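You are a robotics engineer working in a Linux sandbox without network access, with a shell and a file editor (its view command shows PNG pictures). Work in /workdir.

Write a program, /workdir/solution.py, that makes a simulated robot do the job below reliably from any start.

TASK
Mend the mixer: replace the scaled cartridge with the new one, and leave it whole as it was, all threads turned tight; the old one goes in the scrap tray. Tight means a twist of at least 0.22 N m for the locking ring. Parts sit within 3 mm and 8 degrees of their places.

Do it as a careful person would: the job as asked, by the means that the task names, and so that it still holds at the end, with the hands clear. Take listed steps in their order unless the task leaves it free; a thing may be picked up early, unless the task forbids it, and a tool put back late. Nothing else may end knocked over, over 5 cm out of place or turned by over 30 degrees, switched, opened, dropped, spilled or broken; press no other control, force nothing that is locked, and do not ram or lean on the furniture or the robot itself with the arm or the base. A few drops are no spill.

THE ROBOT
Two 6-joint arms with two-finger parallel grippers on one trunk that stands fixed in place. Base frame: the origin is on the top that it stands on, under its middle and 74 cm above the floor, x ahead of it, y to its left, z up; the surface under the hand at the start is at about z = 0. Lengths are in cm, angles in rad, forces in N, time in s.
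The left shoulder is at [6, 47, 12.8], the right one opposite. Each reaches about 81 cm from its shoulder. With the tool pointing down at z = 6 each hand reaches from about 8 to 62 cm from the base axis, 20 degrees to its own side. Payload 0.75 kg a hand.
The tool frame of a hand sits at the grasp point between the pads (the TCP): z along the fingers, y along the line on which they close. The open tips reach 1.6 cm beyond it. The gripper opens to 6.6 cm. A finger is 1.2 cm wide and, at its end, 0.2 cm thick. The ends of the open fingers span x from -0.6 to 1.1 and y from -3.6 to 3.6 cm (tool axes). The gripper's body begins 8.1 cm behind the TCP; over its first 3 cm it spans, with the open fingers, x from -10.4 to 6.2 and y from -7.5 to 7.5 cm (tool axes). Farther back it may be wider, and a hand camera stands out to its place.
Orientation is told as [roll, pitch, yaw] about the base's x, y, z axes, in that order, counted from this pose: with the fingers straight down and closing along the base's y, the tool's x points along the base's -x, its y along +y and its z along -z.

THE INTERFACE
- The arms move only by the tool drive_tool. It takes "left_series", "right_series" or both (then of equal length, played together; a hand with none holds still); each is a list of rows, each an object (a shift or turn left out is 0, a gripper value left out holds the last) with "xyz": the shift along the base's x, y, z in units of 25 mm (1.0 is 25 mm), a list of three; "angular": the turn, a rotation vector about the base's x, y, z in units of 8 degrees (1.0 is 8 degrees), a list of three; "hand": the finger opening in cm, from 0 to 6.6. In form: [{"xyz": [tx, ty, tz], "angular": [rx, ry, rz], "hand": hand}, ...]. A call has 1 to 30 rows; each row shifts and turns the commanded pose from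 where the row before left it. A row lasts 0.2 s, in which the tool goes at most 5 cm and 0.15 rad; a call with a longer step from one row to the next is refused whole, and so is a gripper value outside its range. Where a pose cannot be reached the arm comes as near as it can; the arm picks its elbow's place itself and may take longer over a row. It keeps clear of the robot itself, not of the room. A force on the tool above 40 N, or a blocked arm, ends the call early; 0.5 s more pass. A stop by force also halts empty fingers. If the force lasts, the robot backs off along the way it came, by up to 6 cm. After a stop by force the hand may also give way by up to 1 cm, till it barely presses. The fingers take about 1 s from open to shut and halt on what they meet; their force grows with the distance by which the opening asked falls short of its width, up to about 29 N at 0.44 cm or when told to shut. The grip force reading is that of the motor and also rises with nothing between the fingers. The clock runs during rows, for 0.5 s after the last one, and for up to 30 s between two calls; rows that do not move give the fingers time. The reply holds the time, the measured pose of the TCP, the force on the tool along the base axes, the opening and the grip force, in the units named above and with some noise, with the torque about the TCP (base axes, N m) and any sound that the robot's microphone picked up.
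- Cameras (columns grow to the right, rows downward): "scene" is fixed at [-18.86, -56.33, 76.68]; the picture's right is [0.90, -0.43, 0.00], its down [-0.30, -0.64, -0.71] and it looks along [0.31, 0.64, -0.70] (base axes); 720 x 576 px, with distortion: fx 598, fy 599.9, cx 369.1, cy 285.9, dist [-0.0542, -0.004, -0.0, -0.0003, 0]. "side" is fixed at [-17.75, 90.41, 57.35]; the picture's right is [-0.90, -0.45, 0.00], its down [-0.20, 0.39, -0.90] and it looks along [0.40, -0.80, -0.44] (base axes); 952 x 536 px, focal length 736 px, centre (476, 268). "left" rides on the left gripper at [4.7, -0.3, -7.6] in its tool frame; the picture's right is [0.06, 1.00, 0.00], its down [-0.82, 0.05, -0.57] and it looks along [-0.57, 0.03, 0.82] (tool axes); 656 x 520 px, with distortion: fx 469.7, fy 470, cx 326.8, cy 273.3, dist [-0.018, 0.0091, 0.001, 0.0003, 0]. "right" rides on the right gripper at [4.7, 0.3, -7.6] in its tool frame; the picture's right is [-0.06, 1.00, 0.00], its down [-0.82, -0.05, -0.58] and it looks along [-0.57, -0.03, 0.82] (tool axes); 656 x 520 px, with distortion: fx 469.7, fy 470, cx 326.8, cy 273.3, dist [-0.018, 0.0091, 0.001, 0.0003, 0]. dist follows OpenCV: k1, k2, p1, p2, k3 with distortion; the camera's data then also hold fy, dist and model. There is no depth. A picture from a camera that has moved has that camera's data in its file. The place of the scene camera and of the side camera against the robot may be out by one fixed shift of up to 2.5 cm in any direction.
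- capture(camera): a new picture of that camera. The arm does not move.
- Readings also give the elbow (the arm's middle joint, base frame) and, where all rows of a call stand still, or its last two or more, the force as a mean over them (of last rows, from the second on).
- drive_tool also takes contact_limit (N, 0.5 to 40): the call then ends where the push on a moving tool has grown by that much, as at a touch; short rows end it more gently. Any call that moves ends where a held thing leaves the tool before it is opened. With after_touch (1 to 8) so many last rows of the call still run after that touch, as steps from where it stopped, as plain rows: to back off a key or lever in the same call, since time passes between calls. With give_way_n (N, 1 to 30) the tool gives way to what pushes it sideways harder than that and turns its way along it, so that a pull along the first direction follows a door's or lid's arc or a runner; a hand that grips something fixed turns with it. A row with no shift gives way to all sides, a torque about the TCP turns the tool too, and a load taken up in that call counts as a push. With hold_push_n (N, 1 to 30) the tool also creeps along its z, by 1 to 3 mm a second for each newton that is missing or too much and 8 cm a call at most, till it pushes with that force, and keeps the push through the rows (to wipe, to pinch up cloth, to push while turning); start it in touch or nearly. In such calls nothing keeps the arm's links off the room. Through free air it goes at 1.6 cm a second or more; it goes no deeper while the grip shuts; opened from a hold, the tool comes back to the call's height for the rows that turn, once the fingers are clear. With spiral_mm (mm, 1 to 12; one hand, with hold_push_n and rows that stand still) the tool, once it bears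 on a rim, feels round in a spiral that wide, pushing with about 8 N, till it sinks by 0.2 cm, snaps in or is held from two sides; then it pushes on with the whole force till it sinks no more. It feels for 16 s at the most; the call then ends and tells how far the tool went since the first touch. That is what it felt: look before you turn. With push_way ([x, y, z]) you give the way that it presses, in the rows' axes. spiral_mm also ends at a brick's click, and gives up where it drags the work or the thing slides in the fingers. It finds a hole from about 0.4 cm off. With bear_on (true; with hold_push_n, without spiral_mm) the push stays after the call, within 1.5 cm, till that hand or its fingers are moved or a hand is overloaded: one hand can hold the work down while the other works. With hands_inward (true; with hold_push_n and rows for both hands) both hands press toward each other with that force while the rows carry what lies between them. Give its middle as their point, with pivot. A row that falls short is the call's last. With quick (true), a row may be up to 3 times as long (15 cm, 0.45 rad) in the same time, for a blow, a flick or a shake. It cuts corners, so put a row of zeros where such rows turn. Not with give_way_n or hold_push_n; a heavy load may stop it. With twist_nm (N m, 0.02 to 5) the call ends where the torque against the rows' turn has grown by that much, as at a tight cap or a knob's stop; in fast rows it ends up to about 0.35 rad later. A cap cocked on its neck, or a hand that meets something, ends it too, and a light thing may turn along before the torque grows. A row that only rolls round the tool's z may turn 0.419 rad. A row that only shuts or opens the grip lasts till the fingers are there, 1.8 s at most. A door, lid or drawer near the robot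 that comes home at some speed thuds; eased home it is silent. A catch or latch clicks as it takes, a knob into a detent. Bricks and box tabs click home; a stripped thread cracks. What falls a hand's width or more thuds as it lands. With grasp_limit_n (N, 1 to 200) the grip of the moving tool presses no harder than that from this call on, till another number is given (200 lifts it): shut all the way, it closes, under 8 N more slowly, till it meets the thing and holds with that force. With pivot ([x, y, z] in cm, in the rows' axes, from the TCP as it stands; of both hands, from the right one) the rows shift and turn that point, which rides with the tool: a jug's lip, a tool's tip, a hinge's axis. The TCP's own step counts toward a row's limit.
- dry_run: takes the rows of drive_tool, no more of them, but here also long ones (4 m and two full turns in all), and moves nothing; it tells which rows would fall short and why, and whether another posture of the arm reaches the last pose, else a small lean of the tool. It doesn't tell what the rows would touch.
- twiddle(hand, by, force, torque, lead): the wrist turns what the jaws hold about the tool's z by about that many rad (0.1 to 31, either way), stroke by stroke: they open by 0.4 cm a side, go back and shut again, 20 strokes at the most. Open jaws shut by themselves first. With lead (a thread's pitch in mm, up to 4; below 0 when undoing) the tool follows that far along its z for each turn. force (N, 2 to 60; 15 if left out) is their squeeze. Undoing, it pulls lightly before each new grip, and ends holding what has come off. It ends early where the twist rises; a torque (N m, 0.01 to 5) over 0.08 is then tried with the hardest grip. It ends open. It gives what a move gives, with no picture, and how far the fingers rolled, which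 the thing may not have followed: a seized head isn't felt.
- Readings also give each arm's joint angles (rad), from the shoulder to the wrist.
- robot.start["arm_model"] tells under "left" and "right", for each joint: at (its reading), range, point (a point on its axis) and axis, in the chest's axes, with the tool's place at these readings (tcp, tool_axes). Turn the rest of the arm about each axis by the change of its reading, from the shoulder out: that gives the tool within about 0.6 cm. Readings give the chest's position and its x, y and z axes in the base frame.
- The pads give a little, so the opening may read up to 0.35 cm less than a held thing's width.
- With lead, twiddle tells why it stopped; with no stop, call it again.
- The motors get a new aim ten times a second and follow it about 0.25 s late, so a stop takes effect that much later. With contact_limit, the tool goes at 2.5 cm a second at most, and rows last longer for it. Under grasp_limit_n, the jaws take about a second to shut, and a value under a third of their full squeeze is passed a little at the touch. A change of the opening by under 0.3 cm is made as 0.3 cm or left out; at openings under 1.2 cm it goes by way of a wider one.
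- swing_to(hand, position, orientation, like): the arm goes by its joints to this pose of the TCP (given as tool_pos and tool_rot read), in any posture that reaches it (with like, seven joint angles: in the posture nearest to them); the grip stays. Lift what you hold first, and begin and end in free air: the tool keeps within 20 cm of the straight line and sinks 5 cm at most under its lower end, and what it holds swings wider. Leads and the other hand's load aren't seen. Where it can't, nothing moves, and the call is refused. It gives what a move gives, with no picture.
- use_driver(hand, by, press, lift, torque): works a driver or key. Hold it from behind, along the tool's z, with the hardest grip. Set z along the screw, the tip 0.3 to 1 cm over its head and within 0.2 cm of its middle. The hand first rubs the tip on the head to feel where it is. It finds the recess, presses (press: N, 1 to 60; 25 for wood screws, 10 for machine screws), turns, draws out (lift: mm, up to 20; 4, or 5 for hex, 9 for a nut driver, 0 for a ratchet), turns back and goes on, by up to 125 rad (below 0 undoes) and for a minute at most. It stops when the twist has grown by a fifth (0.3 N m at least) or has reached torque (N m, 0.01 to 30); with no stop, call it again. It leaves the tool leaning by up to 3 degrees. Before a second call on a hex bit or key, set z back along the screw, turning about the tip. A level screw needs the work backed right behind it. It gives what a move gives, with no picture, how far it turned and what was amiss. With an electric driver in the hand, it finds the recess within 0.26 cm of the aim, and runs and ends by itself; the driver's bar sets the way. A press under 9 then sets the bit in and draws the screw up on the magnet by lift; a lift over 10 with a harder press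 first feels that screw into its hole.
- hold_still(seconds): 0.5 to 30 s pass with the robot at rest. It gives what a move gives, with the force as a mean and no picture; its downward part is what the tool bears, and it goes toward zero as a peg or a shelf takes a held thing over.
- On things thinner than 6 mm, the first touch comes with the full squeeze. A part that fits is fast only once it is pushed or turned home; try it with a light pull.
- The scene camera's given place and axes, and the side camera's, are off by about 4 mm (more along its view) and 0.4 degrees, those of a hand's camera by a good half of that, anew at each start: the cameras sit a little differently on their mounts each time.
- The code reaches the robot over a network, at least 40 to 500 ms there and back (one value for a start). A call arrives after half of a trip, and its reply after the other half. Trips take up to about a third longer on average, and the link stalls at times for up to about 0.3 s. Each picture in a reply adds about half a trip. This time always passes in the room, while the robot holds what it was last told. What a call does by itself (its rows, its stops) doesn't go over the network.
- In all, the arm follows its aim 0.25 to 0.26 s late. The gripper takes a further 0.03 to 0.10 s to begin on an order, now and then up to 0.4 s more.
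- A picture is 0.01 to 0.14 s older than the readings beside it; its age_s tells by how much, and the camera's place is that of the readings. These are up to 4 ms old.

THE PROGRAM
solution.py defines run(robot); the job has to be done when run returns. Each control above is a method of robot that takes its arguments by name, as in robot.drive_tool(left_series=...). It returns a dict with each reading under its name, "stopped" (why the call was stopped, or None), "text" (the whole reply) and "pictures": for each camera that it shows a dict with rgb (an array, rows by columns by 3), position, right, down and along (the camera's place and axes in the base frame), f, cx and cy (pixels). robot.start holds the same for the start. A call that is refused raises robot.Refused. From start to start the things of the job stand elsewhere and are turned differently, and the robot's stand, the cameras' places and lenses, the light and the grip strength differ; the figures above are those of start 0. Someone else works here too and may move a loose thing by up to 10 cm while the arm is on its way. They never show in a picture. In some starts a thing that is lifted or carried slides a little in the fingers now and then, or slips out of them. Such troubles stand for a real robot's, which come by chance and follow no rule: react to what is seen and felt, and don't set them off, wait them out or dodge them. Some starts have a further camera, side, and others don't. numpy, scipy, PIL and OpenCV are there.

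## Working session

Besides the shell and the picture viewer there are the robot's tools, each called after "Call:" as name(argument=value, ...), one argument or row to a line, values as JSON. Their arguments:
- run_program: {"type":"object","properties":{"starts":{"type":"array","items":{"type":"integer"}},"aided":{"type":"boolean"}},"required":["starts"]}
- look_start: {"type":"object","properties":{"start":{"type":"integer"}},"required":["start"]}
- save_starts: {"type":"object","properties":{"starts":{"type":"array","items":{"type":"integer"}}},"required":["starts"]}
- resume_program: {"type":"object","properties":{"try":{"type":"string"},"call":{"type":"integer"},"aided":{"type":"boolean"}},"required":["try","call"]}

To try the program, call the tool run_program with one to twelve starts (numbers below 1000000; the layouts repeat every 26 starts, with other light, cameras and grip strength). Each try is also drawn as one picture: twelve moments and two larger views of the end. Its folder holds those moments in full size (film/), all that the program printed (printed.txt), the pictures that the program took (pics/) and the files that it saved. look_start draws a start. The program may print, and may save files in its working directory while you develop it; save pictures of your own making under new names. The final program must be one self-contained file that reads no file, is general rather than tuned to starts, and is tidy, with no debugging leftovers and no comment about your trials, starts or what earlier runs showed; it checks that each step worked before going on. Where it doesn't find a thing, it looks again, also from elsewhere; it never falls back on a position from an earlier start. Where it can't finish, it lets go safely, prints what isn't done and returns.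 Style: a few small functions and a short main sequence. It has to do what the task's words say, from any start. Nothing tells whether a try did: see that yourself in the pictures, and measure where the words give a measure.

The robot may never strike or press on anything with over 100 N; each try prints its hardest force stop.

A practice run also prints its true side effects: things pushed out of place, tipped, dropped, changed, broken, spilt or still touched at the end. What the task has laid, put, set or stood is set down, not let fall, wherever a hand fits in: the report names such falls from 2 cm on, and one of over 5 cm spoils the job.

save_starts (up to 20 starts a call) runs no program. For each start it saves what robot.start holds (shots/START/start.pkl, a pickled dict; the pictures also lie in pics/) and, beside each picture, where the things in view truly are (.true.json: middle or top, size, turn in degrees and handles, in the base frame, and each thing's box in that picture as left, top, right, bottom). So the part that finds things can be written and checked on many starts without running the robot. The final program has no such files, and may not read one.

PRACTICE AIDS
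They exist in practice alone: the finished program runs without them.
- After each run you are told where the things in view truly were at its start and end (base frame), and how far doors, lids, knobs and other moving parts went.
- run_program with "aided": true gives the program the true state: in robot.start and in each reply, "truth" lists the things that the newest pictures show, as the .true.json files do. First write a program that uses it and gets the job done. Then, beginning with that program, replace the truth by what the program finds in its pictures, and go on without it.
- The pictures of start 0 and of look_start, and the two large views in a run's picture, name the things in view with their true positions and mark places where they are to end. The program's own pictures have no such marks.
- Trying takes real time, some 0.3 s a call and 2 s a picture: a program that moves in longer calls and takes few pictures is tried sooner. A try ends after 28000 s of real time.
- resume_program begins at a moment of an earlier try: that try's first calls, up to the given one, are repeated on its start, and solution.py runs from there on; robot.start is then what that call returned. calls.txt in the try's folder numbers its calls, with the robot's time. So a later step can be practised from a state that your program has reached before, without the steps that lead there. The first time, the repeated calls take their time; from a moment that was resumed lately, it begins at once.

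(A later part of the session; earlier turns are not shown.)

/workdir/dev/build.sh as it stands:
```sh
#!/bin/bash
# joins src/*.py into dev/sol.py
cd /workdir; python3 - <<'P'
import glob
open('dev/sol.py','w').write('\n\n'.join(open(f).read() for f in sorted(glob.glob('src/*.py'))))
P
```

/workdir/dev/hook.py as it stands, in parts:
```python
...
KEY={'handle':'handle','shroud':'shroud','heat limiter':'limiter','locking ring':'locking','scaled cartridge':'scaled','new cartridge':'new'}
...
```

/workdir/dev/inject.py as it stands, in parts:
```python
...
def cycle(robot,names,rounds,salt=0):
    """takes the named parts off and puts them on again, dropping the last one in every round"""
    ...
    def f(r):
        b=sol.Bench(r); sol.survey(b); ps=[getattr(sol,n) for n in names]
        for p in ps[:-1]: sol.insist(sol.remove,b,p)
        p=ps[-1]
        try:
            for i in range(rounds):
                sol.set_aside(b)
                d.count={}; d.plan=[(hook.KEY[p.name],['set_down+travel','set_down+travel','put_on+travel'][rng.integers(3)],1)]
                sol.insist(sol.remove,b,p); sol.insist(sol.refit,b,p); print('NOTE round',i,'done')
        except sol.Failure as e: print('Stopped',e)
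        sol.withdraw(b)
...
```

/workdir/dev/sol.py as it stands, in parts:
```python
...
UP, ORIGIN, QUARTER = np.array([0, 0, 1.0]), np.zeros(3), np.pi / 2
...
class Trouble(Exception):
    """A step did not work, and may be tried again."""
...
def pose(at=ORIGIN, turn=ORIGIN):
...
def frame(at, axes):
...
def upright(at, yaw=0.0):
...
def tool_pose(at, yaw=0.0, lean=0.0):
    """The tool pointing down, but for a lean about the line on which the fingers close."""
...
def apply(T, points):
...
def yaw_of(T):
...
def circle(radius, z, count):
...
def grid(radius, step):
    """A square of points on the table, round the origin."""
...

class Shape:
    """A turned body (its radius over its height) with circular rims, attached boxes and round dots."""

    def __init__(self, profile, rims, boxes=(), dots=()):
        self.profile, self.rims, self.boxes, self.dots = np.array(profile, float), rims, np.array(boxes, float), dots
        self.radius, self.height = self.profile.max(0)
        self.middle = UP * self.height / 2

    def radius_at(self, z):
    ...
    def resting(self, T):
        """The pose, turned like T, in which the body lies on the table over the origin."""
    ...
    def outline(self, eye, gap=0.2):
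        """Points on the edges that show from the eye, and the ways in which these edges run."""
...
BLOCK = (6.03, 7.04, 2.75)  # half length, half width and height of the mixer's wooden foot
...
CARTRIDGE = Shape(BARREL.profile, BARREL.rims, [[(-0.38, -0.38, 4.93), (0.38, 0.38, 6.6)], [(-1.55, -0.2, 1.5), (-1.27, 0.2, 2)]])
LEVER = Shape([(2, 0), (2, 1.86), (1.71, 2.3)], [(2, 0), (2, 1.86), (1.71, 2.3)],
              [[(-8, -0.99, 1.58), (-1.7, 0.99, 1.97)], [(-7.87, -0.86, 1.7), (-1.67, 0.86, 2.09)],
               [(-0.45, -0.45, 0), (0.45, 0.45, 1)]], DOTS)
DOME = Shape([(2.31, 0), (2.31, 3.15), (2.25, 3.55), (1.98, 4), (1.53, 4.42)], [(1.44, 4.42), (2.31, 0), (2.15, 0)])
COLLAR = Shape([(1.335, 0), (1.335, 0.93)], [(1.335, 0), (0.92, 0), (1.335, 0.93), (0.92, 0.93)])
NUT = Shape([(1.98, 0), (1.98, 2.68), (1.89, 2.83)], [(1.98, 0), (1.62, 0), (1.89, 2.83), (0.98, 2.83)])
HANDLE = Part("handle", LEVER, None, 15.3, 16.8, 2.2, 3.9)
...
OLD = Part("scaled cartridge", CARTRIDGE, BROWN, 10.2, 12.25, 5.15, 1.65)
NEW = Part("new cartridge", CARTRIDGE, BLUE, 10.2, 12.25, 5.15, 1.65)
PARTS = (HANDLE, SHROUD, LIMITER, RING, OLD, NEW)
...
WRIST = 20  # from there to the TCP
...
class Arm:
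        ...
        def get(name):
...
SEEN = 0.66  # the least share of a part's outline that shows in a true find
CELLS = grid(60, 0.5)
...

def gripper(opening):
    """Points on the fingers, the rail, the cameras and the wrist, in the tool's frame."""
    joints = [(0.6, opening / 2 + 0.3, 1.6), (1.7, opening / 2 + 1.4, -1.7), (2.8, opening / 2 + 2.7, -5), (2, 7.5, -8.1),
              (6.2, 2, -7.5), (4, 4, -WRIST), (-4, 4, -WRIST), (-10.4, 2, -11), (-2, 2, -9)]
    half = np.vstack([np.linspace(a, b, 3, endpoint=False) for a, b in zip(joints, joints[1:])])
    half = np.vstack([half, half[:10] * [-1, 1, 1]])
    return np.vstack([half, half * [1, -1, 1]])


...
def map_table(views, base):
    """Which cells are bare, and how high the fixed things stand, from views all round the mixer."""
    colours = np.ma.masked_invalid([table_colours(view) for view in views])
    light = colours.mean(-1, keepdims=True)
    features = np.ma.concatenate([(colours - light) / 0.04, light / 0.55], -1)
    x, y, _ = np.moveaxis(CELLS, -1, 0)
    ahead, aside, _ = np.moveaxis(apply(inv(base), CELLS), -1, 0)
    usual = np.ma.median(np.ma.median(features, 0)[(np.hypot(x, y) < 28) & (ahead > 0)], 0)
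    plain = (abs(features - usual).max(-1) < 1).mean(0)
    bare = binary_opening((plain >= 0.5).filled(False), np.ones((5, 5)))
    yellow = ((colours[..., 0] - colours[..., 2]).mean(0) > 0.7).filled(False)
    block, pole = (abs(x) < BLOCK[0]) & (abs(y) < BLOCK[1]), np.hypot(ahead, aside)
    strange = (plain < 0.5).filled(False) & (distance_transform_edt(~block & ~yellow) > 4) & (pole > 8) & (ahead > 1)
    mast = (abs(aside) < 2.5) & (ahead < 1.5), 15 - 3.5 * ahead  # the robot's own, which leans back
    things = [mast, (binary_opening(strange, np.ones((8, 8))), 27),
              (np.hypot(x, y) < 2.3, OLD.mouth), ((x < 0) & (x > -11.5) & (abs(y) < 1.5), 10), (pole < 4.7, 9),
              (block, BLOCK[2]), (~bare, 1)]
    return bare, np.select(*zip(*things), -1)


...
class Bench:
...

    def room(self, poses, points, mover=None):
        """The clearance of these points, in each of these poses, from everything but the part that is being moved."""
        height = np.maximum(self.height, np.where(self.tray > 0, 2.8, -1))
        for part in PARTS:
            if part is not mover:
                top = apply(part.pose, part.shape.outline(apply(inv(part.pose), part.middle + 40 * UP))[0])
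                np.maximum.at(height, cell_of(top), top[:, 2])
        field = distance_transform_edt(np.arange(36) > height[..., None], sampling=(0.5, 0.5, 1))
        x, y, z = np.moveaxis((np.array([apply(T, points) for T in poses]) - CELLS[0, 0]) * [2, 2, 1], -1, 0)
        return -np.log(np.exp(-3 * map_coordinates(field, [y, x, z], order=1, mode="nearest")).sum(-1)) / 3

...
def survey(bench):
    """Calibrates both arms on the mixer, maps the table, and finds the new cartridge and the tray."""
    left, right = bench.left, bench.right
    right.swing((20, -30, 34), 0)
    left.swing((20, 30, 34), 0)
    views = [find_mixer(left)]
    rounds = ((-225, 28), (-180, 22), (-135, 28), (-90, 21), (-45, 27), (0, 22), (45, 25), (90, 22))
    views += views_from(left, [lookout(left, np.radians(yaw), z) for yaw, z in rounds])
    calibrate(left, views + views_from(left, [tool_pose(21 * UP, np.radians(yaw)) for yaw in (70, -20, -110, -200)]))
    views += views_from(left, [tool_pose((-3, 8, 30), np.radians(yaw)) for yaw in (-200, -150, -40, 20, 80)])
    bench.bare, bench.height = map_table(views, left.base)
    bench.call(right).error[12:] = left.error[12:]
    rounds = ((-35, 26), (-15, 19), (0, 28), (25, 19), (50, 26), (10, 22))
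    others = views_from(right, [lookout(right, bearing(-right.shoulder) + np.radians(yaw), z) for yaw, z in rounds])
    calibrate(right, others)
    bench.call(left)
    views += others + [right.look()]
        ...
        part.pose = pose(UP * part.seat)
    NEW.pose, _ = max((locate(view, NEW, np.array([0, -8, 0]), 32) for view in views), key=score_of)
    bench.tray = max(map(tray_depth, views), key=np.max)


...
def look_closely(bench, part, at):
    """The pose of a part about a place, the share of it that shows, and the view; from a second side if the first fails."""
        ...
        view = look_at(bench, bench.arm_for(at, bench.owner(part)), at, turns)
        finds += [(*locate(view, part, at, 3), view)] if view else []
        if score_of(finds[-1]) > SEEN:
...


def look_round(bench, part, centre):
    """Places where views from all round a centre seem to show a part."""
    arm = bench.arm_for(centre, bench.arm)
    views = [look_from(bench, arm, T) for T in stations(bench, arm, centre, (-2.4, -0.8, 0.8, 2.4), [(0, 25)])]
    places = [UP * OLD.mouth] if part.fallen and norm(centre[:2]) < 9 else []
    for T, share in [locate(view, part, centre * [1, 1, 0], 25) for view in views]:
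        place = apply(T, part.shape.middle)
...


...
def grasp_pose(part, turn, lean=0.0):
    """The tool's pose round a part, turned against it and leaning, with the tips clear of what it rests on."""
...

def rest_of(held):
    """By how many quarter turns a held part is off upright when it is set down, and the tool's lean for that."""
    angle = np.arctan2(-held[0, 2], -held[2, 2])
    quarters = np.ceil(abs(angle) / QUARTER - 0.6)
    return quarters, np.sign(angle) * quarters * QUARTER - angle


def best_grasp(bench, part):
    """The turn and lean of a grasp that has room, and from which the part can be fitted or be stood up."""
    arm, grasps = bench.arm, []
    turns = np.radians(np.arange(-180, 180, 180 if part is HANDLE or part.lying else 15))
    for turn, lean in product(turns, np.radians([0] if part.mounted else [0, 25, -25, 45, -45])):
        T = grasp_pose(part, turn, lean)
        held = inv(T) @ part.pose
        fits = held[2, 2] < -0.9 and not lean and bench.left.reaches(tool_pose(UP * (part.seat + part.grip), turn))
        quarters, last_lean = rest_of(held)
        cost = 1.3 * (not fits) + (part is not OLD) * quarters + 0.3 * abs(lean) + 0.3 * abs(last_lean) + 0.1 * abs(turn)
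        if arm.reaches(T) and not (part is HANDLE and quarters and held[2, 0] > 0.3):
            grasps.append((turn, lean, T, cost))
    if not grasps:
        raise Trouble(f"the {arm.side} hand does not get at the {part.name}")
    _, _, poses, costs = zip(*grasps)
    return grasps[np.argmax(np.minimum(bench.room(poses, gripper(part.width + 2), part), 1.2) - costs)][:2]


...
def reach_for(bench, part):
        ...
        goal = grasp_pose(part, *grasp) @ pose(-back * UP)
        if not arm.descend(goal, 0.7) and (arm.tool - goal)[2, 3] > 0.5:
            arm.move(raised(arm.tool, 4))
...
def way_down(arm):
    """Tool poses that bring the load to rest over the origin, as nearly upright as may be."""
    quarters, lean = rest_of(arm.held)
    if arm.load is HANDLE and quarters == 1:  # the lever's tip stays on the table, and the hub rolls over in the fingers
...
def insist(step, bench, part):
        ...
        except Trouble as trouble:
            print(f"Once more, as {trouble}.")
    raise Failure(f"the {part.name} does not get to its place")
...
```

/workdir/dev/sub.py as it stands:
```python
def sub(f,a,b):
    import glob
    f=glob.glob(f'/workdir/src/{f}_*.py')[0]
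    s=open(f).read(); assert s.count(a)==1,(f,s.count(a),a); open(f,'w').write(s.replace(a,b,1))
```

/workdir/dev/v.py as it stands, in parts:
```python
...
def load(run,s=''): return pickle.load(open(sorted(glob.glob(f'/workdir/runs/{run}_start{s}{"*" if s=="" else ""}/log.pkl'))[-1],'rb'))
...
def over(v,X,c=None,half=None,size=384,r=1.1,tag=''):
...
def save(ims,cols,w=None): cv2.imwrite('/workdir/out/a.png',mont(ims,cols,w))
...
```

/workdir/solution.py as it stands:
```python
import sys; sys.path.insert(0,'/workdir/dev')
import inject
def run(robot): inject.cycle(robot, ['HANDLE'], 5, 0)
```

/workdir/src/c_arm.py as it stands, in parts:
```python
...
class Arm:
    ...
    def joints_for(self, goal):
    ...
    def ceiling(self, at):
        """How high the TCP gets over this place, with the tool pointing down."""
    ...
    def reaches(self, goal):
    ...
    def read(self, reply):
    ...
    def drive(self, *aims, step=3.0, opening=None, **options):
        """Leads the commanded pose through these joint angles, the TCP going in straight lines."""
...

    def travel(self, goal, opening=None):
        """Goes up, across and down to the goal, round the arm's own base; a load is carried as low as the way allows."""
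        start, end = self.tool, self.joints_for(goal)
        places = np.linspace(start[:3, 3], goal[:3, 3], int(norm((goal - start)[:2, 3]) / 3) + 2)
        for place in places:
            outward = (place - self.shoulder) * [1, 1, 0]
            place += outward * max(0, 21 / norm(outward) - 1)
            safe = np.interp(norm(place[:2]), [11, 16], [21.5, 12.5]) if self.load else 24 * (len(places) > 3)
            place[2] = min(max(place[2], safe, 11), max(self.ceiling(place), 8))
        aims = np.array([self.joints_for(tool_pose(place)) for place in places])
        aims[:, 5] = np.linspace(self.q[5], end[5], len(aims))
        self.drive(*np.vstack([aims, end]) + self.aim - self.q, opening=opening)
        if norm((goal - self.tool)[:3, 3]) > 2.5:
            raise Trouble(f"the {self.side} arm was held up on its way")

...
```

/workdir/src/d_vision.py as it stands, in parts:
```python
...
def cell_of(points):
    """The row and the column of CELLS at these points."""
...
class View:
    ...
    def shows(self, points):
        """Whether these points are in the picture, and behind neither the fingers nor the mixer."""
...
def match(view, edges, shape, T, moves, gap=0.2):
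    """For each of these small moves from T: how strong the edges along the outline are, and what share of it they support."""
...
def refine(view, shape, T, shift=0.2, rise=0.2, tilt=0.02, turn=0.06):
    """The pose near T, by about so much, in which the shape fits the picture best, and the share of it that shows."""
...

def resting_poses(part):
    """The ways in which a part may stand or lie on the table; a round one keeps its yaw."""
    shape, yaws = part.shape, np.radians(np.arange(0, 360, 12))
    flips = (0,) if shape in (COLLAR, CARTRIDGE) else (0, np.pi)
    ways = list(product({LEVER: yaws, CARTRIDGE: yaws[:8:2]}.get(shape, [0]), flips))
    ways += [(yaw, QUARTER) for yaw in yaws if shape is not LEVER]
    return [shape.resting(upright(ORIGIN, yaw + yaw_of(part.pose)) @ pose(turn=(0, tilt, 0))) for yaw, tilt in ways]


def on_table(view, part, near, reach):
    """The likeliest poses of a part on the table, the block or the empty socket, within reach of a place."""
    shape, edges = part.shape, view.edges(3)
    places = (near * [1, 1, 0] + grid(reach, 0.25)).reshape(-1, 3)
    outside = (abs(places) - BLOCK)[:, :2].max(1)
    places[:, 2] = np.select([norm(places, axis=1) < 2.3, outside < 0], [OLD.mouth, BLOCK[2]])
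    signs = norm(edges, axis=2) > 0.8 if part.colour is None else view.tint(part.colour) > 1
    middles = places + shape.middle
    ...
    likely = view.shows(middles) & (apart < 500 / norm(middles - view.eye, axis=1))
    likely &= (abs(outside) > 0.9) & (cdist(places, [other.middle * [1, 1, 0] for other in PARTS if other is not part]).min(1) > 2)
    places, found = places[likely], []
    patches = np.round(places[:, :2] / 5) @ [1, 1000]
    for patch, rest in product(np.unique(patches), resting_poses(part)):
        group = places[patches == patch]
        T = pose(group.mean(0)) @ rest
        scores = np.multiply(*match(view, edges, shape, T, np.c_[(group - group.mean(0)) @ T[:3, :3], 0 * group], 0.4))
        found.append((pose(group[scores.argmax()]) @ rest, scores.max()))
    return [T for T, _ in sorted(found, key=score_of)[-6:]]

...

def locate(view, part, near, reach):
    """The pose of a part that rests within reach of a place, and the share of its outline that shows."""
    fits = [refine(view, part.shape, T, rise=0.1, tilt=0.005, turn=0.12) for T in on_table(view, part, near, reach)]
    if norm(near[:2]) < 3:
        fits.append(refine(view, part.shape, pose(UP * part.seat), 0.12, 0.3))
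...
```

View /workdir/out/a.png

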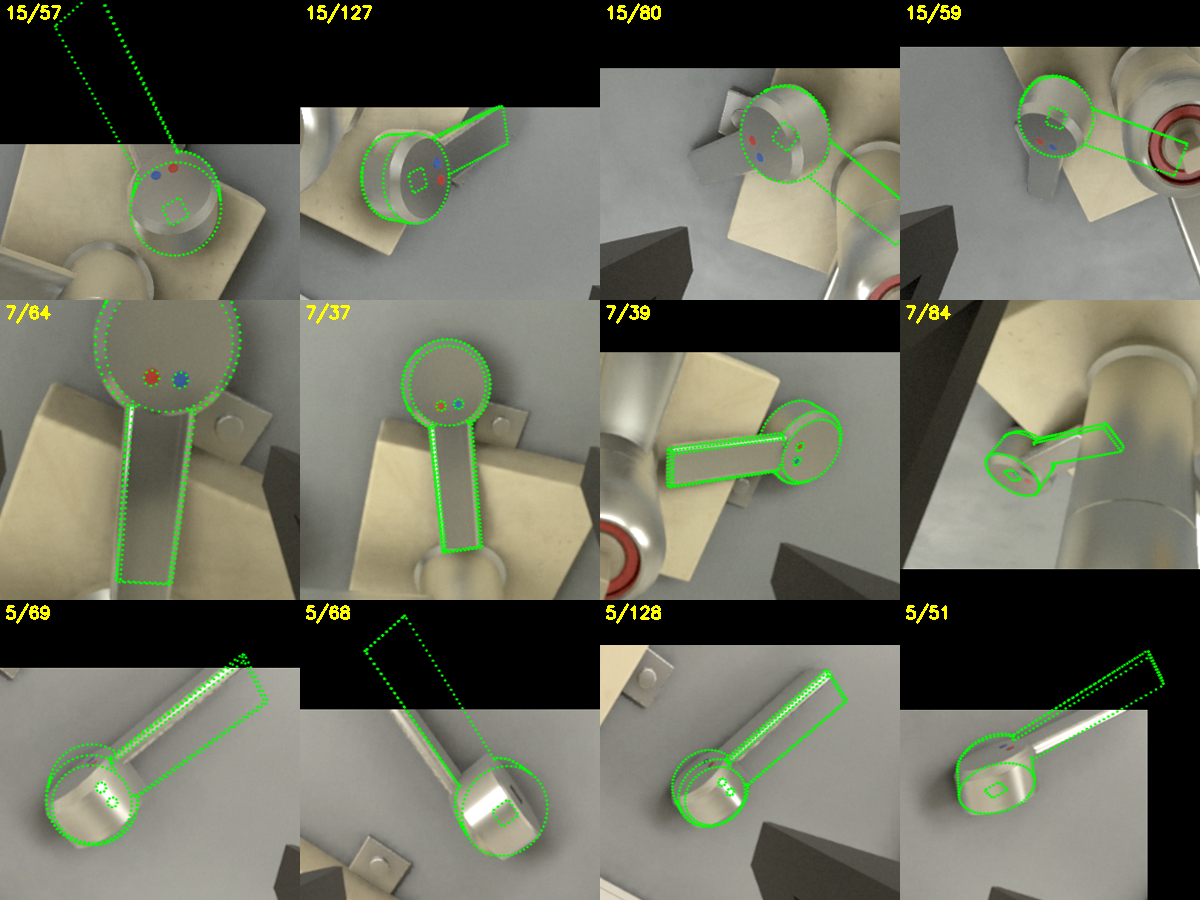

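```bash
cd /workdir && cp -r src src_v3 && cd dev && python3 - <<'E'
from sub import sub
# travel
sub('c','''        start, end = self.tool, self.joints_for(goal)
        places = np.linspace(start[:3, 3], goal[:3, 3], int(norm((goal - start)[:2, 3]) / 3) + 2)
        for place in places:
            outward = (place - self.shoulder) * [1, 1, 0]
            place += outward * max(0, 21 / norm(outward) - 1)
            safe = np.interp(norm(place[:2]), [11, 16], [21.5, 12.5]) if self.load else 24 * (len(places) > 3)
            place[2] = min(max(place[2], safe, 11), max(self.ceiling(place), 8))
        aims = np.array([self.joints_for(tool_pose(place)) for place in places])
        aims[:, 5] = np.linspace(self.q[5], end[5], len(aims))
        self.drive(*np.vstack([aims, end]) + self.aim - self.q, opening=opening)
''','''        start, end = self.tool, self.joints_for(goal)
        places = np.linspace(start[:3, 3], goal[:3, 3], int(norm((goal - start)[:2, 3]) / 3) + 2)
        for place in places:
            outward = (place - self.shoulder) * [1, 1, 0]
            place += outward * max(0, 21 / norm(outward) - 1)
            safe = np.interp(norm(place[:2]), [11, 16], [21.5, 12.5]) if self.load or len(places) < 4 else 24
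            place[2] = min(max(place[2], safe), max(self.ceiling(place), 8))
        aims = np.array([self.joints_for(tool_pose(place)) for place in places])
        aims[:, 5] = np.linspace(self.q[5], end[5], len(aims))
        aims = np.vstack([*self.leaning_over(start, places[0]), aims, *self.leaning_over(goal, places[-1]), end])
        self.drive(*aims + self.aim - self.q, opening=opening)
''')
sub('c','''    def travel(self''','''    def leaning_over(self, T, place):
        """The joint angles, if any, with which a tool that leans like T gets to a place."""
        T = pose(place - T[:3, 3]) @ T
        return [self.joints_for(T)] if T[2, 2] > -0.98 and self.reaches(T) else []

    def travel(self''')
# gripper
sub('e','''def gripper(opening):
    """Points on the fingers, the rail, the cameras and the wrist, in the tool's frame."""
    joints = [(0.6, opening / 2 + 0.3, 1.6), (1.7, opening / 2 + 1.4, -1.7), (2.8, opening / 2 + 2.7, -5), (2, 7.5, -8.1),
              (6.2, 2, -7.5), (4, 4, -WRIST), (-4, 4, -WRIST), (-10.4, 2, -11), (-2, 2, -9)]
    half = np.vstack([np.linspace(a, b, 3, endpoint=False) for a, b in zip(joints, joints[1:])])
    half = np.vstack([half, half[:10] * [-1, 1, 1]])
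    return np.vstack([half, half * [1, -1, 1]])
''','''HAND = np.vstack([lattice((-2, 2), (-7.5, 7.5), (-10.5, -8.1)), lattice((2, 6.2), (-2, 2), (-12, -7.5)),
                  lattice((-10.4, -2), (-2, 2), (-13, -11)), lattice((-3.5, 3.5), (-3.5, 3.5), (-WRIST, -13))])


def gripper(opening):
    """Points in the hand's body and on its fingers, in the tool's frame."""
    edge = np.linspace((0.6, opening / 2 + 0.3, 1.6), (2.8, opening / 2 + 2.7, -5), 7)
    return np.vstack([HAND, *(edge * (x, y, 1) for x, y in product((-1, 1), repeat=2))])
''')
sub('a','''class Shape:''','''def lattice(*ranges):
    """Points that fill a box."""
    return np.array(list(product(*(np.linspace(low, high, int((high - low) / 2.5) + 2) for low, high in ranges))))


class Shape:''')
sub('e','''(np.hypot(x, y) < 2.3, OLD.mouth), ((x''','''(np.hypot(x, y) < 2.3, 17), ((x''')
# places
sub('d','''def on_table(view, part, near, reach):
    """The likeliest poses of a part on the table, the block or the empty socket, within reach of a place."""
    shape, edges = part.shape, view.edges(3)
    places = (near * [1, 1, 0] + grid(reach, 0.25)).reshape(-1, 3)
    outside = (abs(places) - BLOCK)[:, :2].max(1)
    places[:, 2] = np.select([norm(places, axis=1) < 2.3, outside < 0], [OLD.mouth, BLOCK[2]])
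''','''def on_table(view, part, places):
    """The likeliest poses of a part that rests on one of these places."""
    shape, edges = part.shape, view.edges(3)
''')
sub('d','''    likely &= (abs(outside) > 0.9) & (cdist(places, [other.middle * [1, 1, 0] for other in PARTS if other is not part]).min(1) > 2)
''','')
sub('d','''    for patch, rest in product(np.unique(patches), resting_poses(part)):
        group = places[patches == patch]
        T = pose(group.mean(0)) @ rest
        scores = np.multiply(*match(view, edges, shape, T, np.c_[(group - group.mean(0)) @ T[:3, :3], 0 * group], 0.4))
        found.append((pose(group[scores.argmax()]) @ rest, scores.max()))
''','''    for group in (places[patches == patch] for patch in np.unique(patches)):
        for rest in resting_poses(part, by_block=norm(group[0]) < 14):
            T = pose(group.mean(0)) @ rest
            scores = np.multiply(*match(view, edges, shape, T, np.c_[(group - group.mean(0)) @ T[:3, :3], 0 * group], 0.4))
            found.append((pose(group[scores.argmax()]) @ rest, scores.max()))
''')
sub('d','''def resting_poses(part):
    """The ways in which a part may stand or lie on the table; a round one keeps its yaw."""
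    shape, yaws = part.shape, np.radians(np.arange(0, 360, 12))
    flips = (0,) if shape in (COLLAR, CARTRIDGE) else (0, np.pi)
    ways = list(product({LEVER: yaws, CARTRIDGE: yaws[:8:2]}.get(shape, [0]), flips))
    ways += [(yaw, QUARTER) for yaw in yaws if shape is not LEVER]
    return [shape.resting(upright(ORIGIN, yaw + yaw_of(part.pose)) @ pose(turn=(0, tilt, 0))) for yaw, tilt in ways]
''','''def resting_poses(part, by_block):
    """The ways in which a part may stand, lie or, by the block, be propped up; a round one keeps its yaw."""
    shape, yaws = part.shape, np.arange(0, 360, 12)
    if shape is LEVER:
        tilts = [(0, 0), (180, 0), (90, -7), (-90, -7)] + by_block * list(product((0, 180), (-40, 30)))
        ways = [(*tilt, yaw) for tilt, yaw in product(tilts, yaws)]
    else:
        ways = [(0, 90, yaw) for yaw in yaws] + [(0, 0, yaw) for yaw in yaws[:8 if shape is CARTRIDGE else 1:2]]
        ways += [(0, 180, 0)] * (shape in (DOME, NUT))
    turns = Rotation.from_euler("xyz", ways, degrees=True).as_rotvec()
    return [shape.resting(upright(ORIGIN, yaw_of(part.pose)) @ pose(turn=turn)) for turn in turns]
''')
sub('d','''def locate(view, part, near, reach):
    """The pose of a part that rests within reach of a place, and the share of its outline that shows."""
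    fits = [refine(view, part.shape, T, rise=0.1, tilt=0.005, turn=0.12) for T in on_table(view, part, near, reach)]
''','''def locate(bench, view, part, near, reach):
    """The pose of a part that rests within reach of a place, and the share of its outline that shows."""
    fits = []
    for T in on_table(view, part, bench.places_for(part, near, reach)):
        propped = 0.1 < abs(T[2, 2]) < 0.95
        fits.append(refine(view, part.shape, T, *(0.3, 0.5, 0.15, 0.12) if propped else (0.2, 0.1, 0.005, 0.12)))
''')
sub('e','''    def room(self''','''    def places_for(self, part, near, reach):
        """Where a part may rest, within reach of a place: on the table, the block or the empty socket."""
        places = (near * [1, 1, 0] + grid(reach, 0.25)).reshape(-1, 3)
        outside = (abs(places) - BLOCK)[:, :2].max(1)
        apart = cdist(places, [other.middle * [1, 1, 0] for other in PARTS if other is not part]).min(1)
        places[:, 2] = np.select([norm(places, axis=1) < 2.3, outside < 0], [OLD.mouth, BLOCK[2]])
        return places[(abs(outside) > 0.9) & (apart > 2) & (self.height[cell_of(places)] < 20)]

    def room(self''')
sub('e','locate(view, NEW,','locate(bench, view, NEW,')
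sub('f','locate(view, part, at, 3)','locate(bench, view, part, at, 3)')
sub('f','locate(view, part, centre','locate(bench, view, part, centre')
sub('f','locate(view, NEW,','locate(bench, view, NEW,')
sub('f','(-2.4, -0.8, 0.8, 2.4), [(0, 25)]','np.linspace(-2.6, 2.6, 6), [(0, 25)]')
# grasps
sub('f','''def rest_of(held):
    """By how many quarter turns a held part is off upright when it is set down, and the tool's lean for that."""
    angle = np.arctan2(-held[0, 2], -held[2, 2])
    quarters = np.ceil(abs(angle) / QUARTER - 0.6)
    return quarters, np.sign(angle) * quarters * QUARTER - angle
''','''def rest_of(part, held):
    """By how many quarter turns a held part is off upright when it is set down, and the tool's lean for that."""
    angle = np.arctan2(-held[0, 2], -held[2, 2])
    step = 2 if part is HANDLE and held[2, 0] > -0.66 else 1  # the handle only rolls over on the tip of its lever
    ways = [(abs(quarters), quarters * QUARTER - angle) for quarters in range(-2, 3, step)]
    return min(ways, key=lambda way: (max(abs(way[1]), 0.95), way[0]))
''')
sub('f','''    turns = np.radians(np.arange(-180, 180, 180 if part is HANDLE or part.lying else 15))
    for turn, lean in product(turns, np.radians([0] if part.mounted else [0, 25, -25, 45, -45])):
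        T = grasp_pose(part, turn, lean)
        held = inv(T) @ part.pose
        fits = held[2, 2] < -0.9 and not lean and bench.left.reaches(tool_pose(UP * (part.seat + part.grip), turn))
        quarters, last_lean = rest_of(held)
        cost = 1.3 * (not fits) + (part is not OLD) * quarters + 0.3 * abs(lean) + 0.3 * abs(last_lean) + 0.1 * abs(turn)
        if arm.reaches(T) and not (part is HANDLE and quarters and held[2, 0] > 0.3):
            grasps.append((turn, lean, T, cost))
    if not grasps:
        raise Trouble(f"the {arm.side} hand does not get at the {part.name}")
    _, _, poses, costs = zip(*grasps)
    return grasps[np.argmax(np.minimum(bench.room(poses, gripper(part.width + 2), part), 1.2) - costs)][:2]
''','''    grasps = np.radians(list(product(range(-180, 180, 15), [0] if part.mounted else [0, 25, -25, 45, -45])))
    poses = [grasp_pose(part, *grasp) for grasp in grasps]
    merit = np.random.default_rng(len(part.misses)).uniform(0, 0.6, len(grasps)) * (len(part.misses) > 1)
    if not part.mounted:
        merit += np.minimum(bench.room(poses, gripper(part.width + 2), part), 1.2)
        merit[bench.room(poses, np.vstack([HAND, HAND - 4 * UP]), part) < 0] = -np.inf
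    merit -= [grasp_cost(bench, part, T, *grasp) for T, grasp in zip(poses, grasps)]
    if merit.max() == -np.inf:
        raise Trouble(f"the {bench.arm.side} hand does not get at the {part.name}")
    return grasps[merit.argmax()]
''')
sub('f','''def best_grasp(bench, part):
    """The turn and lean of a grasp that has room, and from which the part can be fitted or be stood up."""
    arm, grasps = bench.arm, []
''','''def grasp_cost(bench, part, T, turn, lean):
    """Least for a grasp from which the part can be fitted, more the farther that leaves it from standing upright."""
    held = inv(T) @ part.pose
    quarters, last_lean = rest_of(part, held)
    on_lever = part is HANDLE and abs(held[1, 0]) > 0.75
    if abs(held[1, 2]) > 0.22 or on_lever or abs(last_lean) > 1 or not bench.arm.reaches(T):
        return np.inf
    fits = held[2, 2] < -0.98 and bench.left.reaches(tool_pose(UP * (part.seat + part.grip), turn))
    return 1.3 * (not fits) + (part is not OLD) * quarters + 0.3 * abs(lean) + 0.3 * abs(last_lean) + 0.1 * abs(turn)


def best_grasp(bench, part):
    """The turn and lean of the best grasp that has room; chance has a say once one has failed."""
''')
sub('f','quarters, lean = rest_of(arm.held)','quarters, lean = rest_of(arm.load, arm.held)')
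sub('f','(arm.tool - goal)[2, 3] > 0.5:','(arm.tool - goal)[2, 3] > 0.9:')
E
./build.sh; sed -i 's/shape=a\[1\].shape if name==.locate. else a\[1\]; T=r\[0\]/a=a[1:] if name=="locate" else a; shape=a[1].shape if name=="locate" else a[1]; T=r[0]/' hook.py
cat > t5.py <<'E'
from v import *
import time
K=pickle.load(open('/workdir/out/odd.pkl','rb')); ims=[]
for s,hub in((15,(1.5,5.2,0)),(7,(-3.3,10,0)),(5,(.6,17.9,0)),(13,(-3.9,23,0)),(2,(-13.7,20.7,0)),(1,(-3,11.5,0))):
    views,c,B,poses=K[s]; B.height[norm(CELLS,axis=2)<2.3]=17
    for p,T in zip(PARTS,poses): p.pose=T
    best=(None,0)
    for v in views[:4]:
        t=time.time(); T,sh=locate(B,v,HANDLE,np.array(hub),3); t1=time.time()-t
        t=time.time(); T2,sh2=locate(B,v,HANDLE,np.array([4,4,0]),25) if v is views[1] else (T,sh); t2=time.time()-t
        print(s,v.i,round(t1,1),apply(T,LEVER.middle).round(1).tolist(),round(np.degrees(np.arccos(T[2,2]))),round(sh,2),'| wide',round(t2,1),apply(T2,LEVER.middle).round(1).tolist(),round(sh2,2))
        if s in(15,7,5): ims.append(over(v,apply(T,LEVER.outline(apply(inv(T),v.eye))[0]),c=c,half=150,size=300,tag=f'{s}/{v.i}',r=.7))
        best=max(best,(T,sh),key=score_of)
    HANDLE.pose=best[0]; B.arm=B.left; B.arm.load=None
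    try: g=best_grasp(B,HANDLE); T=grasp_pose(HANDLE,*g); print('  grasp',np.degrees(g),T[:3,3],T[:3,2],rest_of(HANDLE,inv(T)@HANDLE.pose),B.room([T],HAND,HANDLE))
    except Trouble as e: print('  ',e)
save(ims,4)
E
python3 t5.py
```

```text
Traceback (most recent call last):
  File "/workdir/dev/t5.py", line 9, in <module>
    t=time.time(); T,sh=locate(B,v,HANDLE,np.array(hub),3); t1=time.time()-t
                        ~~~~~~^^^^^^^^^^^^^^^^^^^^^^^^^^^^
  File "/workdir/dev/sol.py", line 583, in locate
    for T in on_table(view, part, bench.places_for(part, near, reach)):
             ~~~~~~~~^^^^^^^^^^^^^^^^^^^^^^^^^^^^^^^^^^^^^^^^^^^^^^^^^
  File "/workdir/dev/sol.py", line 564, in on_table
    for rest in resting_poses(part, by_block=norm(group[0]) < 14):
                ~~~~~~~~~~~~~^^^^^^^^^^^^^^^^^^^^^^^^^^^^^^^^^^^^
  File "/workdir/dev/sol.py", line 545, in resting_poses
    tilts = [(0, 0), (180, 0), (90, -7), (-90, -7)] + by_block * list(product((0, 180), (-40, 30)))
                                                      ~~~~~~~~~^~~~~~~~~~~~~~~~~~~~~~~~~~~~~~~~~~~~
TypeError: can't multiply sequence by non-int of type 'numpy.bool'
```

View /workdir/out/a.png

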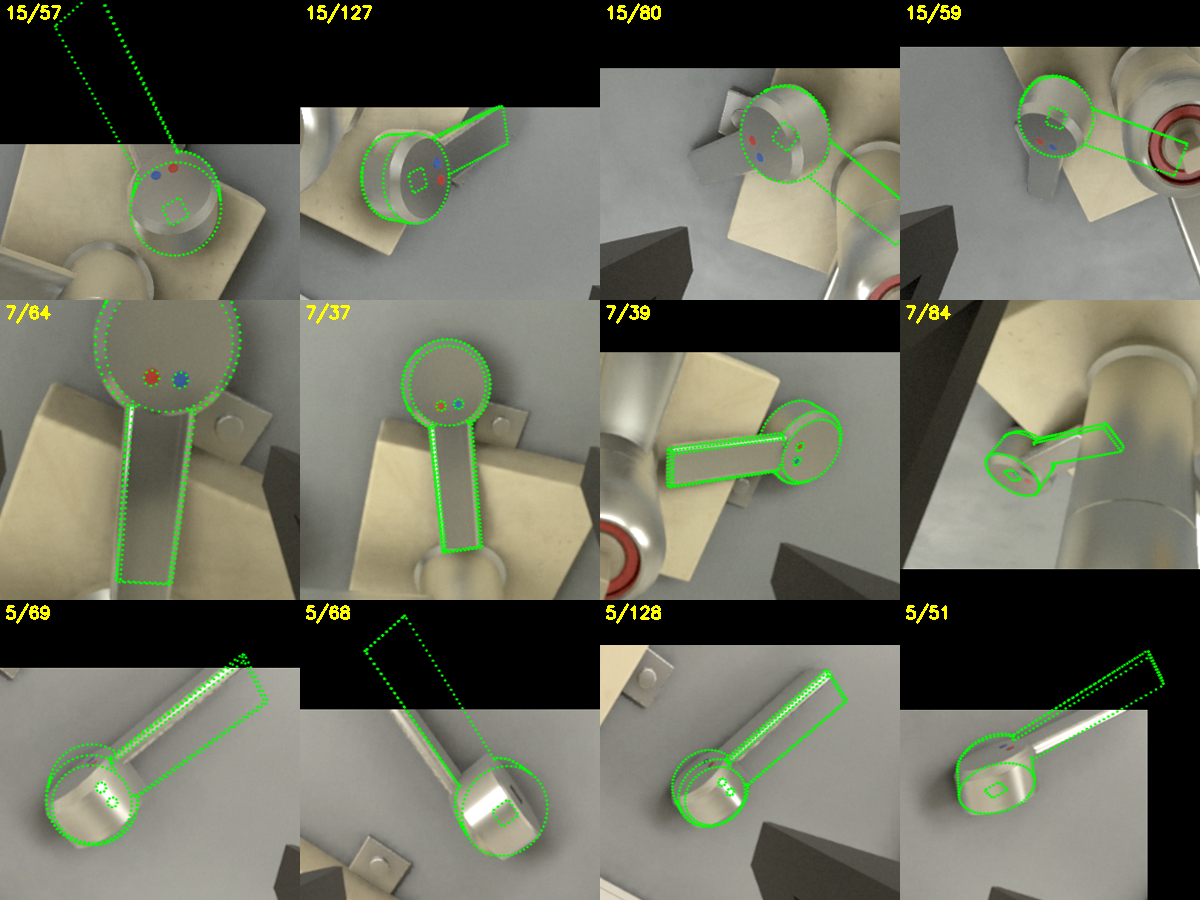

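```bash
cd /workdir/dev && python3 - <<'E'
from sub import sub
sub('d','''        tilts = [(0, 0), (180, 0), (90, -7), (-90, -7)] + by_block * list(product((0, 180), (-40, 30)))
''','''        tilts = [(90, -7), (-90, -7), *product((0, 180), (0, -40, 30) if by_block else (0,))]
''')
E
./build.sh; python3 t5.py
```

```text
15 57 13.3 [1.2, 5.7, 5.1] 42 0.82 | wide 0.0 [1.2, 5.7, 5.1] 0.82
15 127 11.5 [1.2, 5.7, 5.0] 44 0.83 | wide 35.0 [1.2, 5.7, 5.0] 0.84
15 80 13.5 [1.2, 5.7, 4.8] 42 0.78 | wide 0.0 [1.2, 5.7, 4.8] 0.78
15 59 13.6 [1.2, 5.8, 4.7] 42 0.81 | wide 0.0 [1.2, 5.8, 4.7] 0.81
  grasp [-30. -25.] [1.   6.15 5.87] [ 0.14 -0.4  -0.91] (0, np.float64(0.30664337055565255)) [2.31]
7 64 8.5 [-3.3, 10.0, 1.7] 17 0.85 | wide 0.0 [-3.3, 10.0, 1.7] 0.85
7 37 9.6 [-3.4, 9.9, 1.6] 19 0.9 | wide 64.7 [23.9, -16.7, 1.8] 0.67
7 39 10.8 [-3.4, 9.8, 1.8] 20 0.8 | wide 0.0 [-3.4, 9.8, 1.8] 0.8
7 84 9.6 [-2.3, 10.3, 2.2] 80 0.51 | wide 0.0 [-2.3, 10.3, 2.2] 0.51
  grasp [-30.  25.] [-3.3  10.36  2.61] [-0.07 -0.42 -0.91] (0, np.float64(0.11302389070073042)) [2.61]
5 69 6.1 [2.8, 14.6, 1.8] 103 0.69 | wide 0.0 [2.8, 14.6, 1.8] 0.69
5 68 5.2 [2.8, 14.7, 2.0] 96 0.56 | wide 80.5 [27.5, -14.6, 2.0] 0.66
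5 128 5.4 [-2.4, 15.4, 2.0] 99 0.6 | wide 0.0 [-2.4, 15.4, 2.0] 0.6
5 51 6.3 [2.7, 14.4, 1.1] 0 0.59 | wide 0.0 [2.7, 14.4, 1.1] 0.59
   the left hand does not get at the handle
13 38 6.9 [-4.6, 22.1, 2.0] 81 0.75 | wide 0.0 [-4.6, 22.1, 2.0] 0.75
13 33 6.7 [-3.7, 21.9, 2.1] 75 0.75 | wide 53.0 [15.5, 28.5, 2.2] 0.73
   the left hand does not get at the handle
2 61 6.5 [-13.6, 20.7, 1.0] 0 0.9 | wide 0.0 [-13.6, 20.7, 1.0] 0.9
2 64 5.6 [-13.5, 20.8, 1.0] 0 0.93 | wide 24.2 [-13.5, 20.8, 1.0] 0.93
2 63 6.7 [-13.5, 20.7, 1.0] 0 0.9 | wide 0.0 [-13.5, 20.7, 1.0] 0.9
2 98 6.8 [-13.6, 20.7, 1.1] 0 0.86 | wide 0.0 [-13.6, 20.7, 1.1] 0.86
  grasp [-45.  25.] [-13.38  20.47   1.97] [-0.18  0.38 -0.91] (0, np.float64(0.43817115659253736)) [2.04]
1 72 9.7 [-3.0, 11.5, 1.1] 180 0.95 | wide 0.0 [-3.0, 11.5, 1.1] 0.95
1 84 9.8 [-3.0, 11.7, 1.1] 0 0.7 | wide 47.5 [-2.9, 16.5, 1.7] 0.7
1 67 9.3 [-2.9, 11.4, 1.1] 180 0.95 | wide 0.0 [-2.9, 11.4, 1.1] 0.95
1 76 8.6 [-3.0, 11.4, 1.1] 180 0.89 | wide 0.0 [-3.0, 11.4, 1.1] 0.89
  grasp [-150.    0.] [-2.97 11.52  1.84] [ 0.  0. -1.] (2, np.float64(-0.002494063562368698)) [2.49]
```

```bash
cd /workdir/dev && python3 - <<'E'
from sub import sub
sub('d','''        tilts = [(90, -7), (-90, -7), *product((0, 180), (0, -40, 30) if by_block else (0,))]
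        ways = [(*tilt, yaw) for tilt, yaw in product(tilts, yaws)]
''','''        ways = list(product((0, 180), (0, -40, 30) if by_block else (0,), yaws))
''')
sub('f','''    last = part.middle
    best = look_closely(bench, part, last)
    for centre in [last, *last + circle(20, 0, 6)]:
        if merit(best) < (0.9 if part.fallen else SEEN):
            finds = [look_closely(bench, part, place) for place in look_round(bench, part, centre)]
            best, part.fallen = max([best, *finds], key=merit), False
''','''    last = part.middle
    best, enough = look_closely(bench, part, last), 0.9 if part.fallen else SEEN
    for centre in [last, *last + circle(20, 0, 6)]:
        if merit(best) < enough:
            finds = [look_closely(bench, part, place) for place in look_round(bench, part, centre)]
            best, enough = max([best, *finds], key=merit), SEEN + 0.09
''')
sub('f','''    places = [UP * OLD.mouth] if part.fallen and norm(centre[:2]) < 9 else []''','''    places = [UP * OLD.mouth] if norm(centre[:2]) < 9 else []''')
E
./build.sh; grep -n "on_table\|locate" hook.py | cut -c1-150
python3 - <<'E'
import re
s=open('inject.py').read()
s=s.replace("[(hook.KEY[p.name],['set_down+travel','set_down+travel','put_on+travel'][rng.integers(3)],1)]","[(hook.KEY[p.name],*[('set_down+travel',1),('set_down+travel',1),('put_on+travel',1),('take+lift',3)][rng.integers(4)])]")
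open('inject.py','w').write(s)
E
cat > ../solution.py <<'E'
import sys; sys.path.insert(0,'/workdir/dev')
import inject
def run(robot): inject.cycle(robot, ['HANDLE'], 4, 0)
E
```

```text
68:                if name in('refine','locate'):
69:                    a=a[1:] if name=="locate" else a; shape=a[1].shape if name=="locate" else a[1]; T=r[0]
70:                    FITS.append(dict(view=a[0].i,shape=shape,T=T,score=r[1],kind=name,prior=a[2] if name=='refine' else a[1].pose,part=a[1].name if
71:                    print(f'   {name} {a[1].name[-7:] if name=="locate" else ""} v{a[0].i} {T[:3,3]} yaw={np.degrees(yaw_of(T)):.1f} tilt={np.degre
77:    for n in('refine','locate','lug_pose','calibrate','best_grasp'): wrap(n)
```

Call:
run_program(
  starts=[0,1,2,13],
  aided=true,
)

```text
start 0: the program ran to its end; ended at 2246 s after 573 calls; force stops 0; side effects: none; picture: runs/028_start0/film.png
truly, at the start (base frame, cm): new cartridge middle [23.8, -2.8, 3.3], turned -170.0 degrees; mixer shroud middle [16.0, 7.0, 13.0], turned -90.0 degrees; mixer handle middle [13.0, 7.0, 16.5], turned -90.0 degrees; scrap top [11.6, -23.1, 0.4], turned 97.0 degrees; mixer leaflet middle [46.0, 37.6, 13.3], turned -86.0 degrees; scrap tray middle [11.6, -23.1, 1.4], turned 97.0 degrees; marker pen middle [49.0, -26.0, 0.9], turned -15.0 degrees
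truly, at the end (base frame, cm): new cartridge middle [23.8, -2.8, 3.3], turned -170.0 degrees; heat limiter middle [16.0, 7.0, 14.4], turned -90.0 degrees; mixer shroud middle [16.0, 7.0, 13.0], turned -90.0 degrees; mixer handle middle [8.5, 62.8, 1.2], turned -124.0 degrees; scaled cartridge middle [15.8, 7.0, 13.5], turned -90.0 degrees; scrap top [11.6, -23.1, 0.4], turned 97.0 degrees; scrap tray middle [11.6, -23.1, 1.4], turned 97.0 degrees; mixer leaflet middle [46.0, 37.6, 13.3], turned -86.0 degrees; notebook middle [47.0, -41.0, 0.7], turned -82.0 degrees; marker pen middle [49.0, -26.0, 0.9], turned -15.0 degrees

start 1: the program ran to its end; ended at 1241 s after 524 calls; force stops 0; side effects: none; picture: runs/028_start1/film.png
truly, at the start (base frame, cm): new cartridge middle [9.3, -5.0, 3.3], turned 5.0 degrees; mixer shroud middle [16.0, 12.0, 13.0], turned -90.0 degrees; mixer handle middle [13.0, 12.0, 16.5], turned -90.0 degrees; scrap top [19.0, -13.9, 0.4], turned -108.0 degrees; mixer leaflet middle [40.0, 49.9, 13.3], turned -79.0 degrees; notebook middle [47.0, -36.0, 0.7], turned -82.0 degrees
truly, at the end (base frame, cm): new cartridge middle [9.3, -5.0, 3.3], turned 5.0 degrees; mixer shroud middle [16.0, 12.0, 13.0], turned -90.0 degrees; mixer handle middle [13.0, 12.0, 16.5], turned -90.0 degrees; scrap top [19.0, -13.9, 0.4], turned -108.0 degrees; scrap tray middle [19.0, -13.9, 1.4], turned -108.0 degrees; mixer leaflet middle [40.0, 49.9, 13.3], turned -79.0 degrees; notebook middle [47.0, -36.0, 0.7], turned -82.0 degrees

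start 2: the program ran to its end; ended at 3028 s after 834 calls; force stops 0; side effects: none; picture: runs/028_start2/film.png
truly, at the start (base frame, cm): new cartridge middle [3.5, -13.3, 3.3], turned -155.0 degrees; mixer shroud middle [16.0, 12.0, 13.0], turned -90.0 degrees; mixer handle middle [13.0, 12.0, 16.5], turned -90.0 degrees; scrap top [20.0, -23.0, 0.4], turned -94.0 degrees; notebook middle [47.0, -36.0, 0.7], turned -82.0 degrees; mixer leaflet middle [36.4, 51.8, 13.3], turned -85.0 degrees; scrap tray middle [20.0, -23.0, 1.4], turned -94.0 degrees
truly, at the end (base frame, cm): new cartridge middle [3.5, -13.3, 3.3], turned -155.0 degrees; heat limiter middle [16.0, 12.0, 14.4], turned -90.0 degrees; mixer shroud middle [16.0, 12.0, 13.0], turned -90.0 degrees; mixer handle middle [23.7, 9.1, 1.2], turned 171.0 degrees; scaled cartridge middle [15.8, 12.0, 13.5], turned -90.0 degrees; scrap top [20.0, -23.0, 0.4], turned -94.0 degrees; scrap tray middle [20.0, -23.0, 1.4], turned -94.0 degrees; notebook middle [47.0, -36.0, 0.7], turned -82.0 degrees

start 13: the program ran to its end; ended at 1595 s after 591 calls; force stops 1, the hardest at 40 N; side effects: none; picture: runs/028_start13/film.png
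truly, at the start (base frame, cm): new cartridge middle [1.8, 14.9, 3.3], turned -48.0 degrees; mixer shroud middle [16.0, 12.0, 13.0], turned -90.0 degrees; mixer handle middle [13.0, 12.0, 16.5], turned -90.0 degrees; scrap top [15.3, -13.2, 0.4], turned -127.0 degrees; mixer leaflet middle [39.9, 37.9, 13.3], turned -110.0 degrees; notebook middle [47.0, -36.0, 0.7], turned -82.0 degrees
truly, at the end (base frame, cm): new cartridge middle [1.8, 14.9, 3.3], turned -48.0 degrees; mixer shroud middle [16.0, 12.0, 13.0], turned -90.0 degrees; mixer handle middle [13.0, 12.0, 16.5], turned -90.0 degrees; scrap top [15.3, -13.2, 0.4], turned -127.0 degrees; scrap tray middle [15.3, -13.2, 1.4], turned -127.0 degrees; mixer leaflet middle [39.9, 37.9, 13.3], turned -110.0 degrees; notebook middle [47.0, -36.0, 0.7], turned -82.0 degrees
```

```bash
cd /workdir; dev/s.sh 028 | sed -e 's/(practice drop): the held thing left the tool.. T://; s/Once more, as//' | grep -v "slipped out" | cut -c1-150
```

```text
== 028_start0
  #95 DROP ('handle', 'put_on+travel', 1) row 10 of 16
  #96 refit>put_on  handle [12.18  4.37  0.05] yaw=-147 tilt=0
  #182 NOTE round 0 done
  #229 DROP ('handle', 'put_on+travel', 1) row 8 of 16
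  #230 refit>put_on  handle [-5.01 54.12  0.05] yaw=-34 tilt=0
  #356  the left arm was held up on its way.
  #568 Stopped the handle is nowhere to be seen
  #569 END real 5137 calls 569
== 028_start1
  #65 DROP ('handle', 'take+lift', 3) row 0 of 1
  #66 remove>take  handle [-0.    0.06 15.45] yaw=3 tilt=0
  #162 NOTE round 0 done
  #179 DROP ('handle', 'take+lift', 3) row 0 of 1
  #180 remove>take  handle [-0.    0.05 15.45] yaw=1 tilt=0
  #282 NOTE round 1 done
  #298 DROP ('handle', 'set_down+travel', 1) row 17 of 21
  #299 set_aside>set_down  handle [ 8.78 -3.13  0.05] yaw=-102 tilt=1
  #403 NOTE round 2 done
  #418 DROP ('handle', 'take+lift', 3) row 0 of 1
  #419 remove>take  handle [-0.    0.05 15.45] yaw=1 tilt=0
  #515 NOTE round 3 done
  #516 END real 2538 calls 516
== 028_start13
  #66 DROP ('handle', 'set_down+travel', 1) row 0 of 15
  #67 set_aside>set_down  handle [-7.79  0.02  0.05] yaw=-84 tilt=18
  #106  the hand met something on its way to the handle. #114
  #199 refit>take (left hand): the force on the tool passed its limit at 40 N (the readings are from after the 
  #360  the handle is no longer there.
  #443 refit>put_on (left hand): the held thing left the tool; the commanded pose is now the measured one'} T: ha
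  #467  the left arm was held up on its way.
  #588 Stopped the handle does not get to its place
  #589 END real 3583 calls 589
== 028_start2
  #99 DROP ('handle', 'put_on+travel', 1) row 10 of 16
  #100 refit>put_on  handle [ 15.95 -14.78   0.05] yaw=10 tilt=
  #218 NOTE round 0 done
  #233 DROP ('handle', 'take+lift', 3) row 0 of 1
  #234 remove>take  handle [-0.1   0.1  15.45] yaw=0 tilt=9
  #330 NOTE round 1 done
  #346 DROP ('handle', 'set_down+travel', 1) row 14 of 16
  #347 set_aside>set_down  handle [ 7.23 -5.86  0.05] yaw=-99 tilt=18
  #378  the hand met something on its way to the handle. #390 #399
  #485  the left arm was held up on its way. #568 #654 #655 #741 #824 #825 #826 #827
  #827 Stopped the handle does not get to its place
  #828 On withdrawing, the left arm was held up on its way.
  #828 END real 7043 calls 828
```

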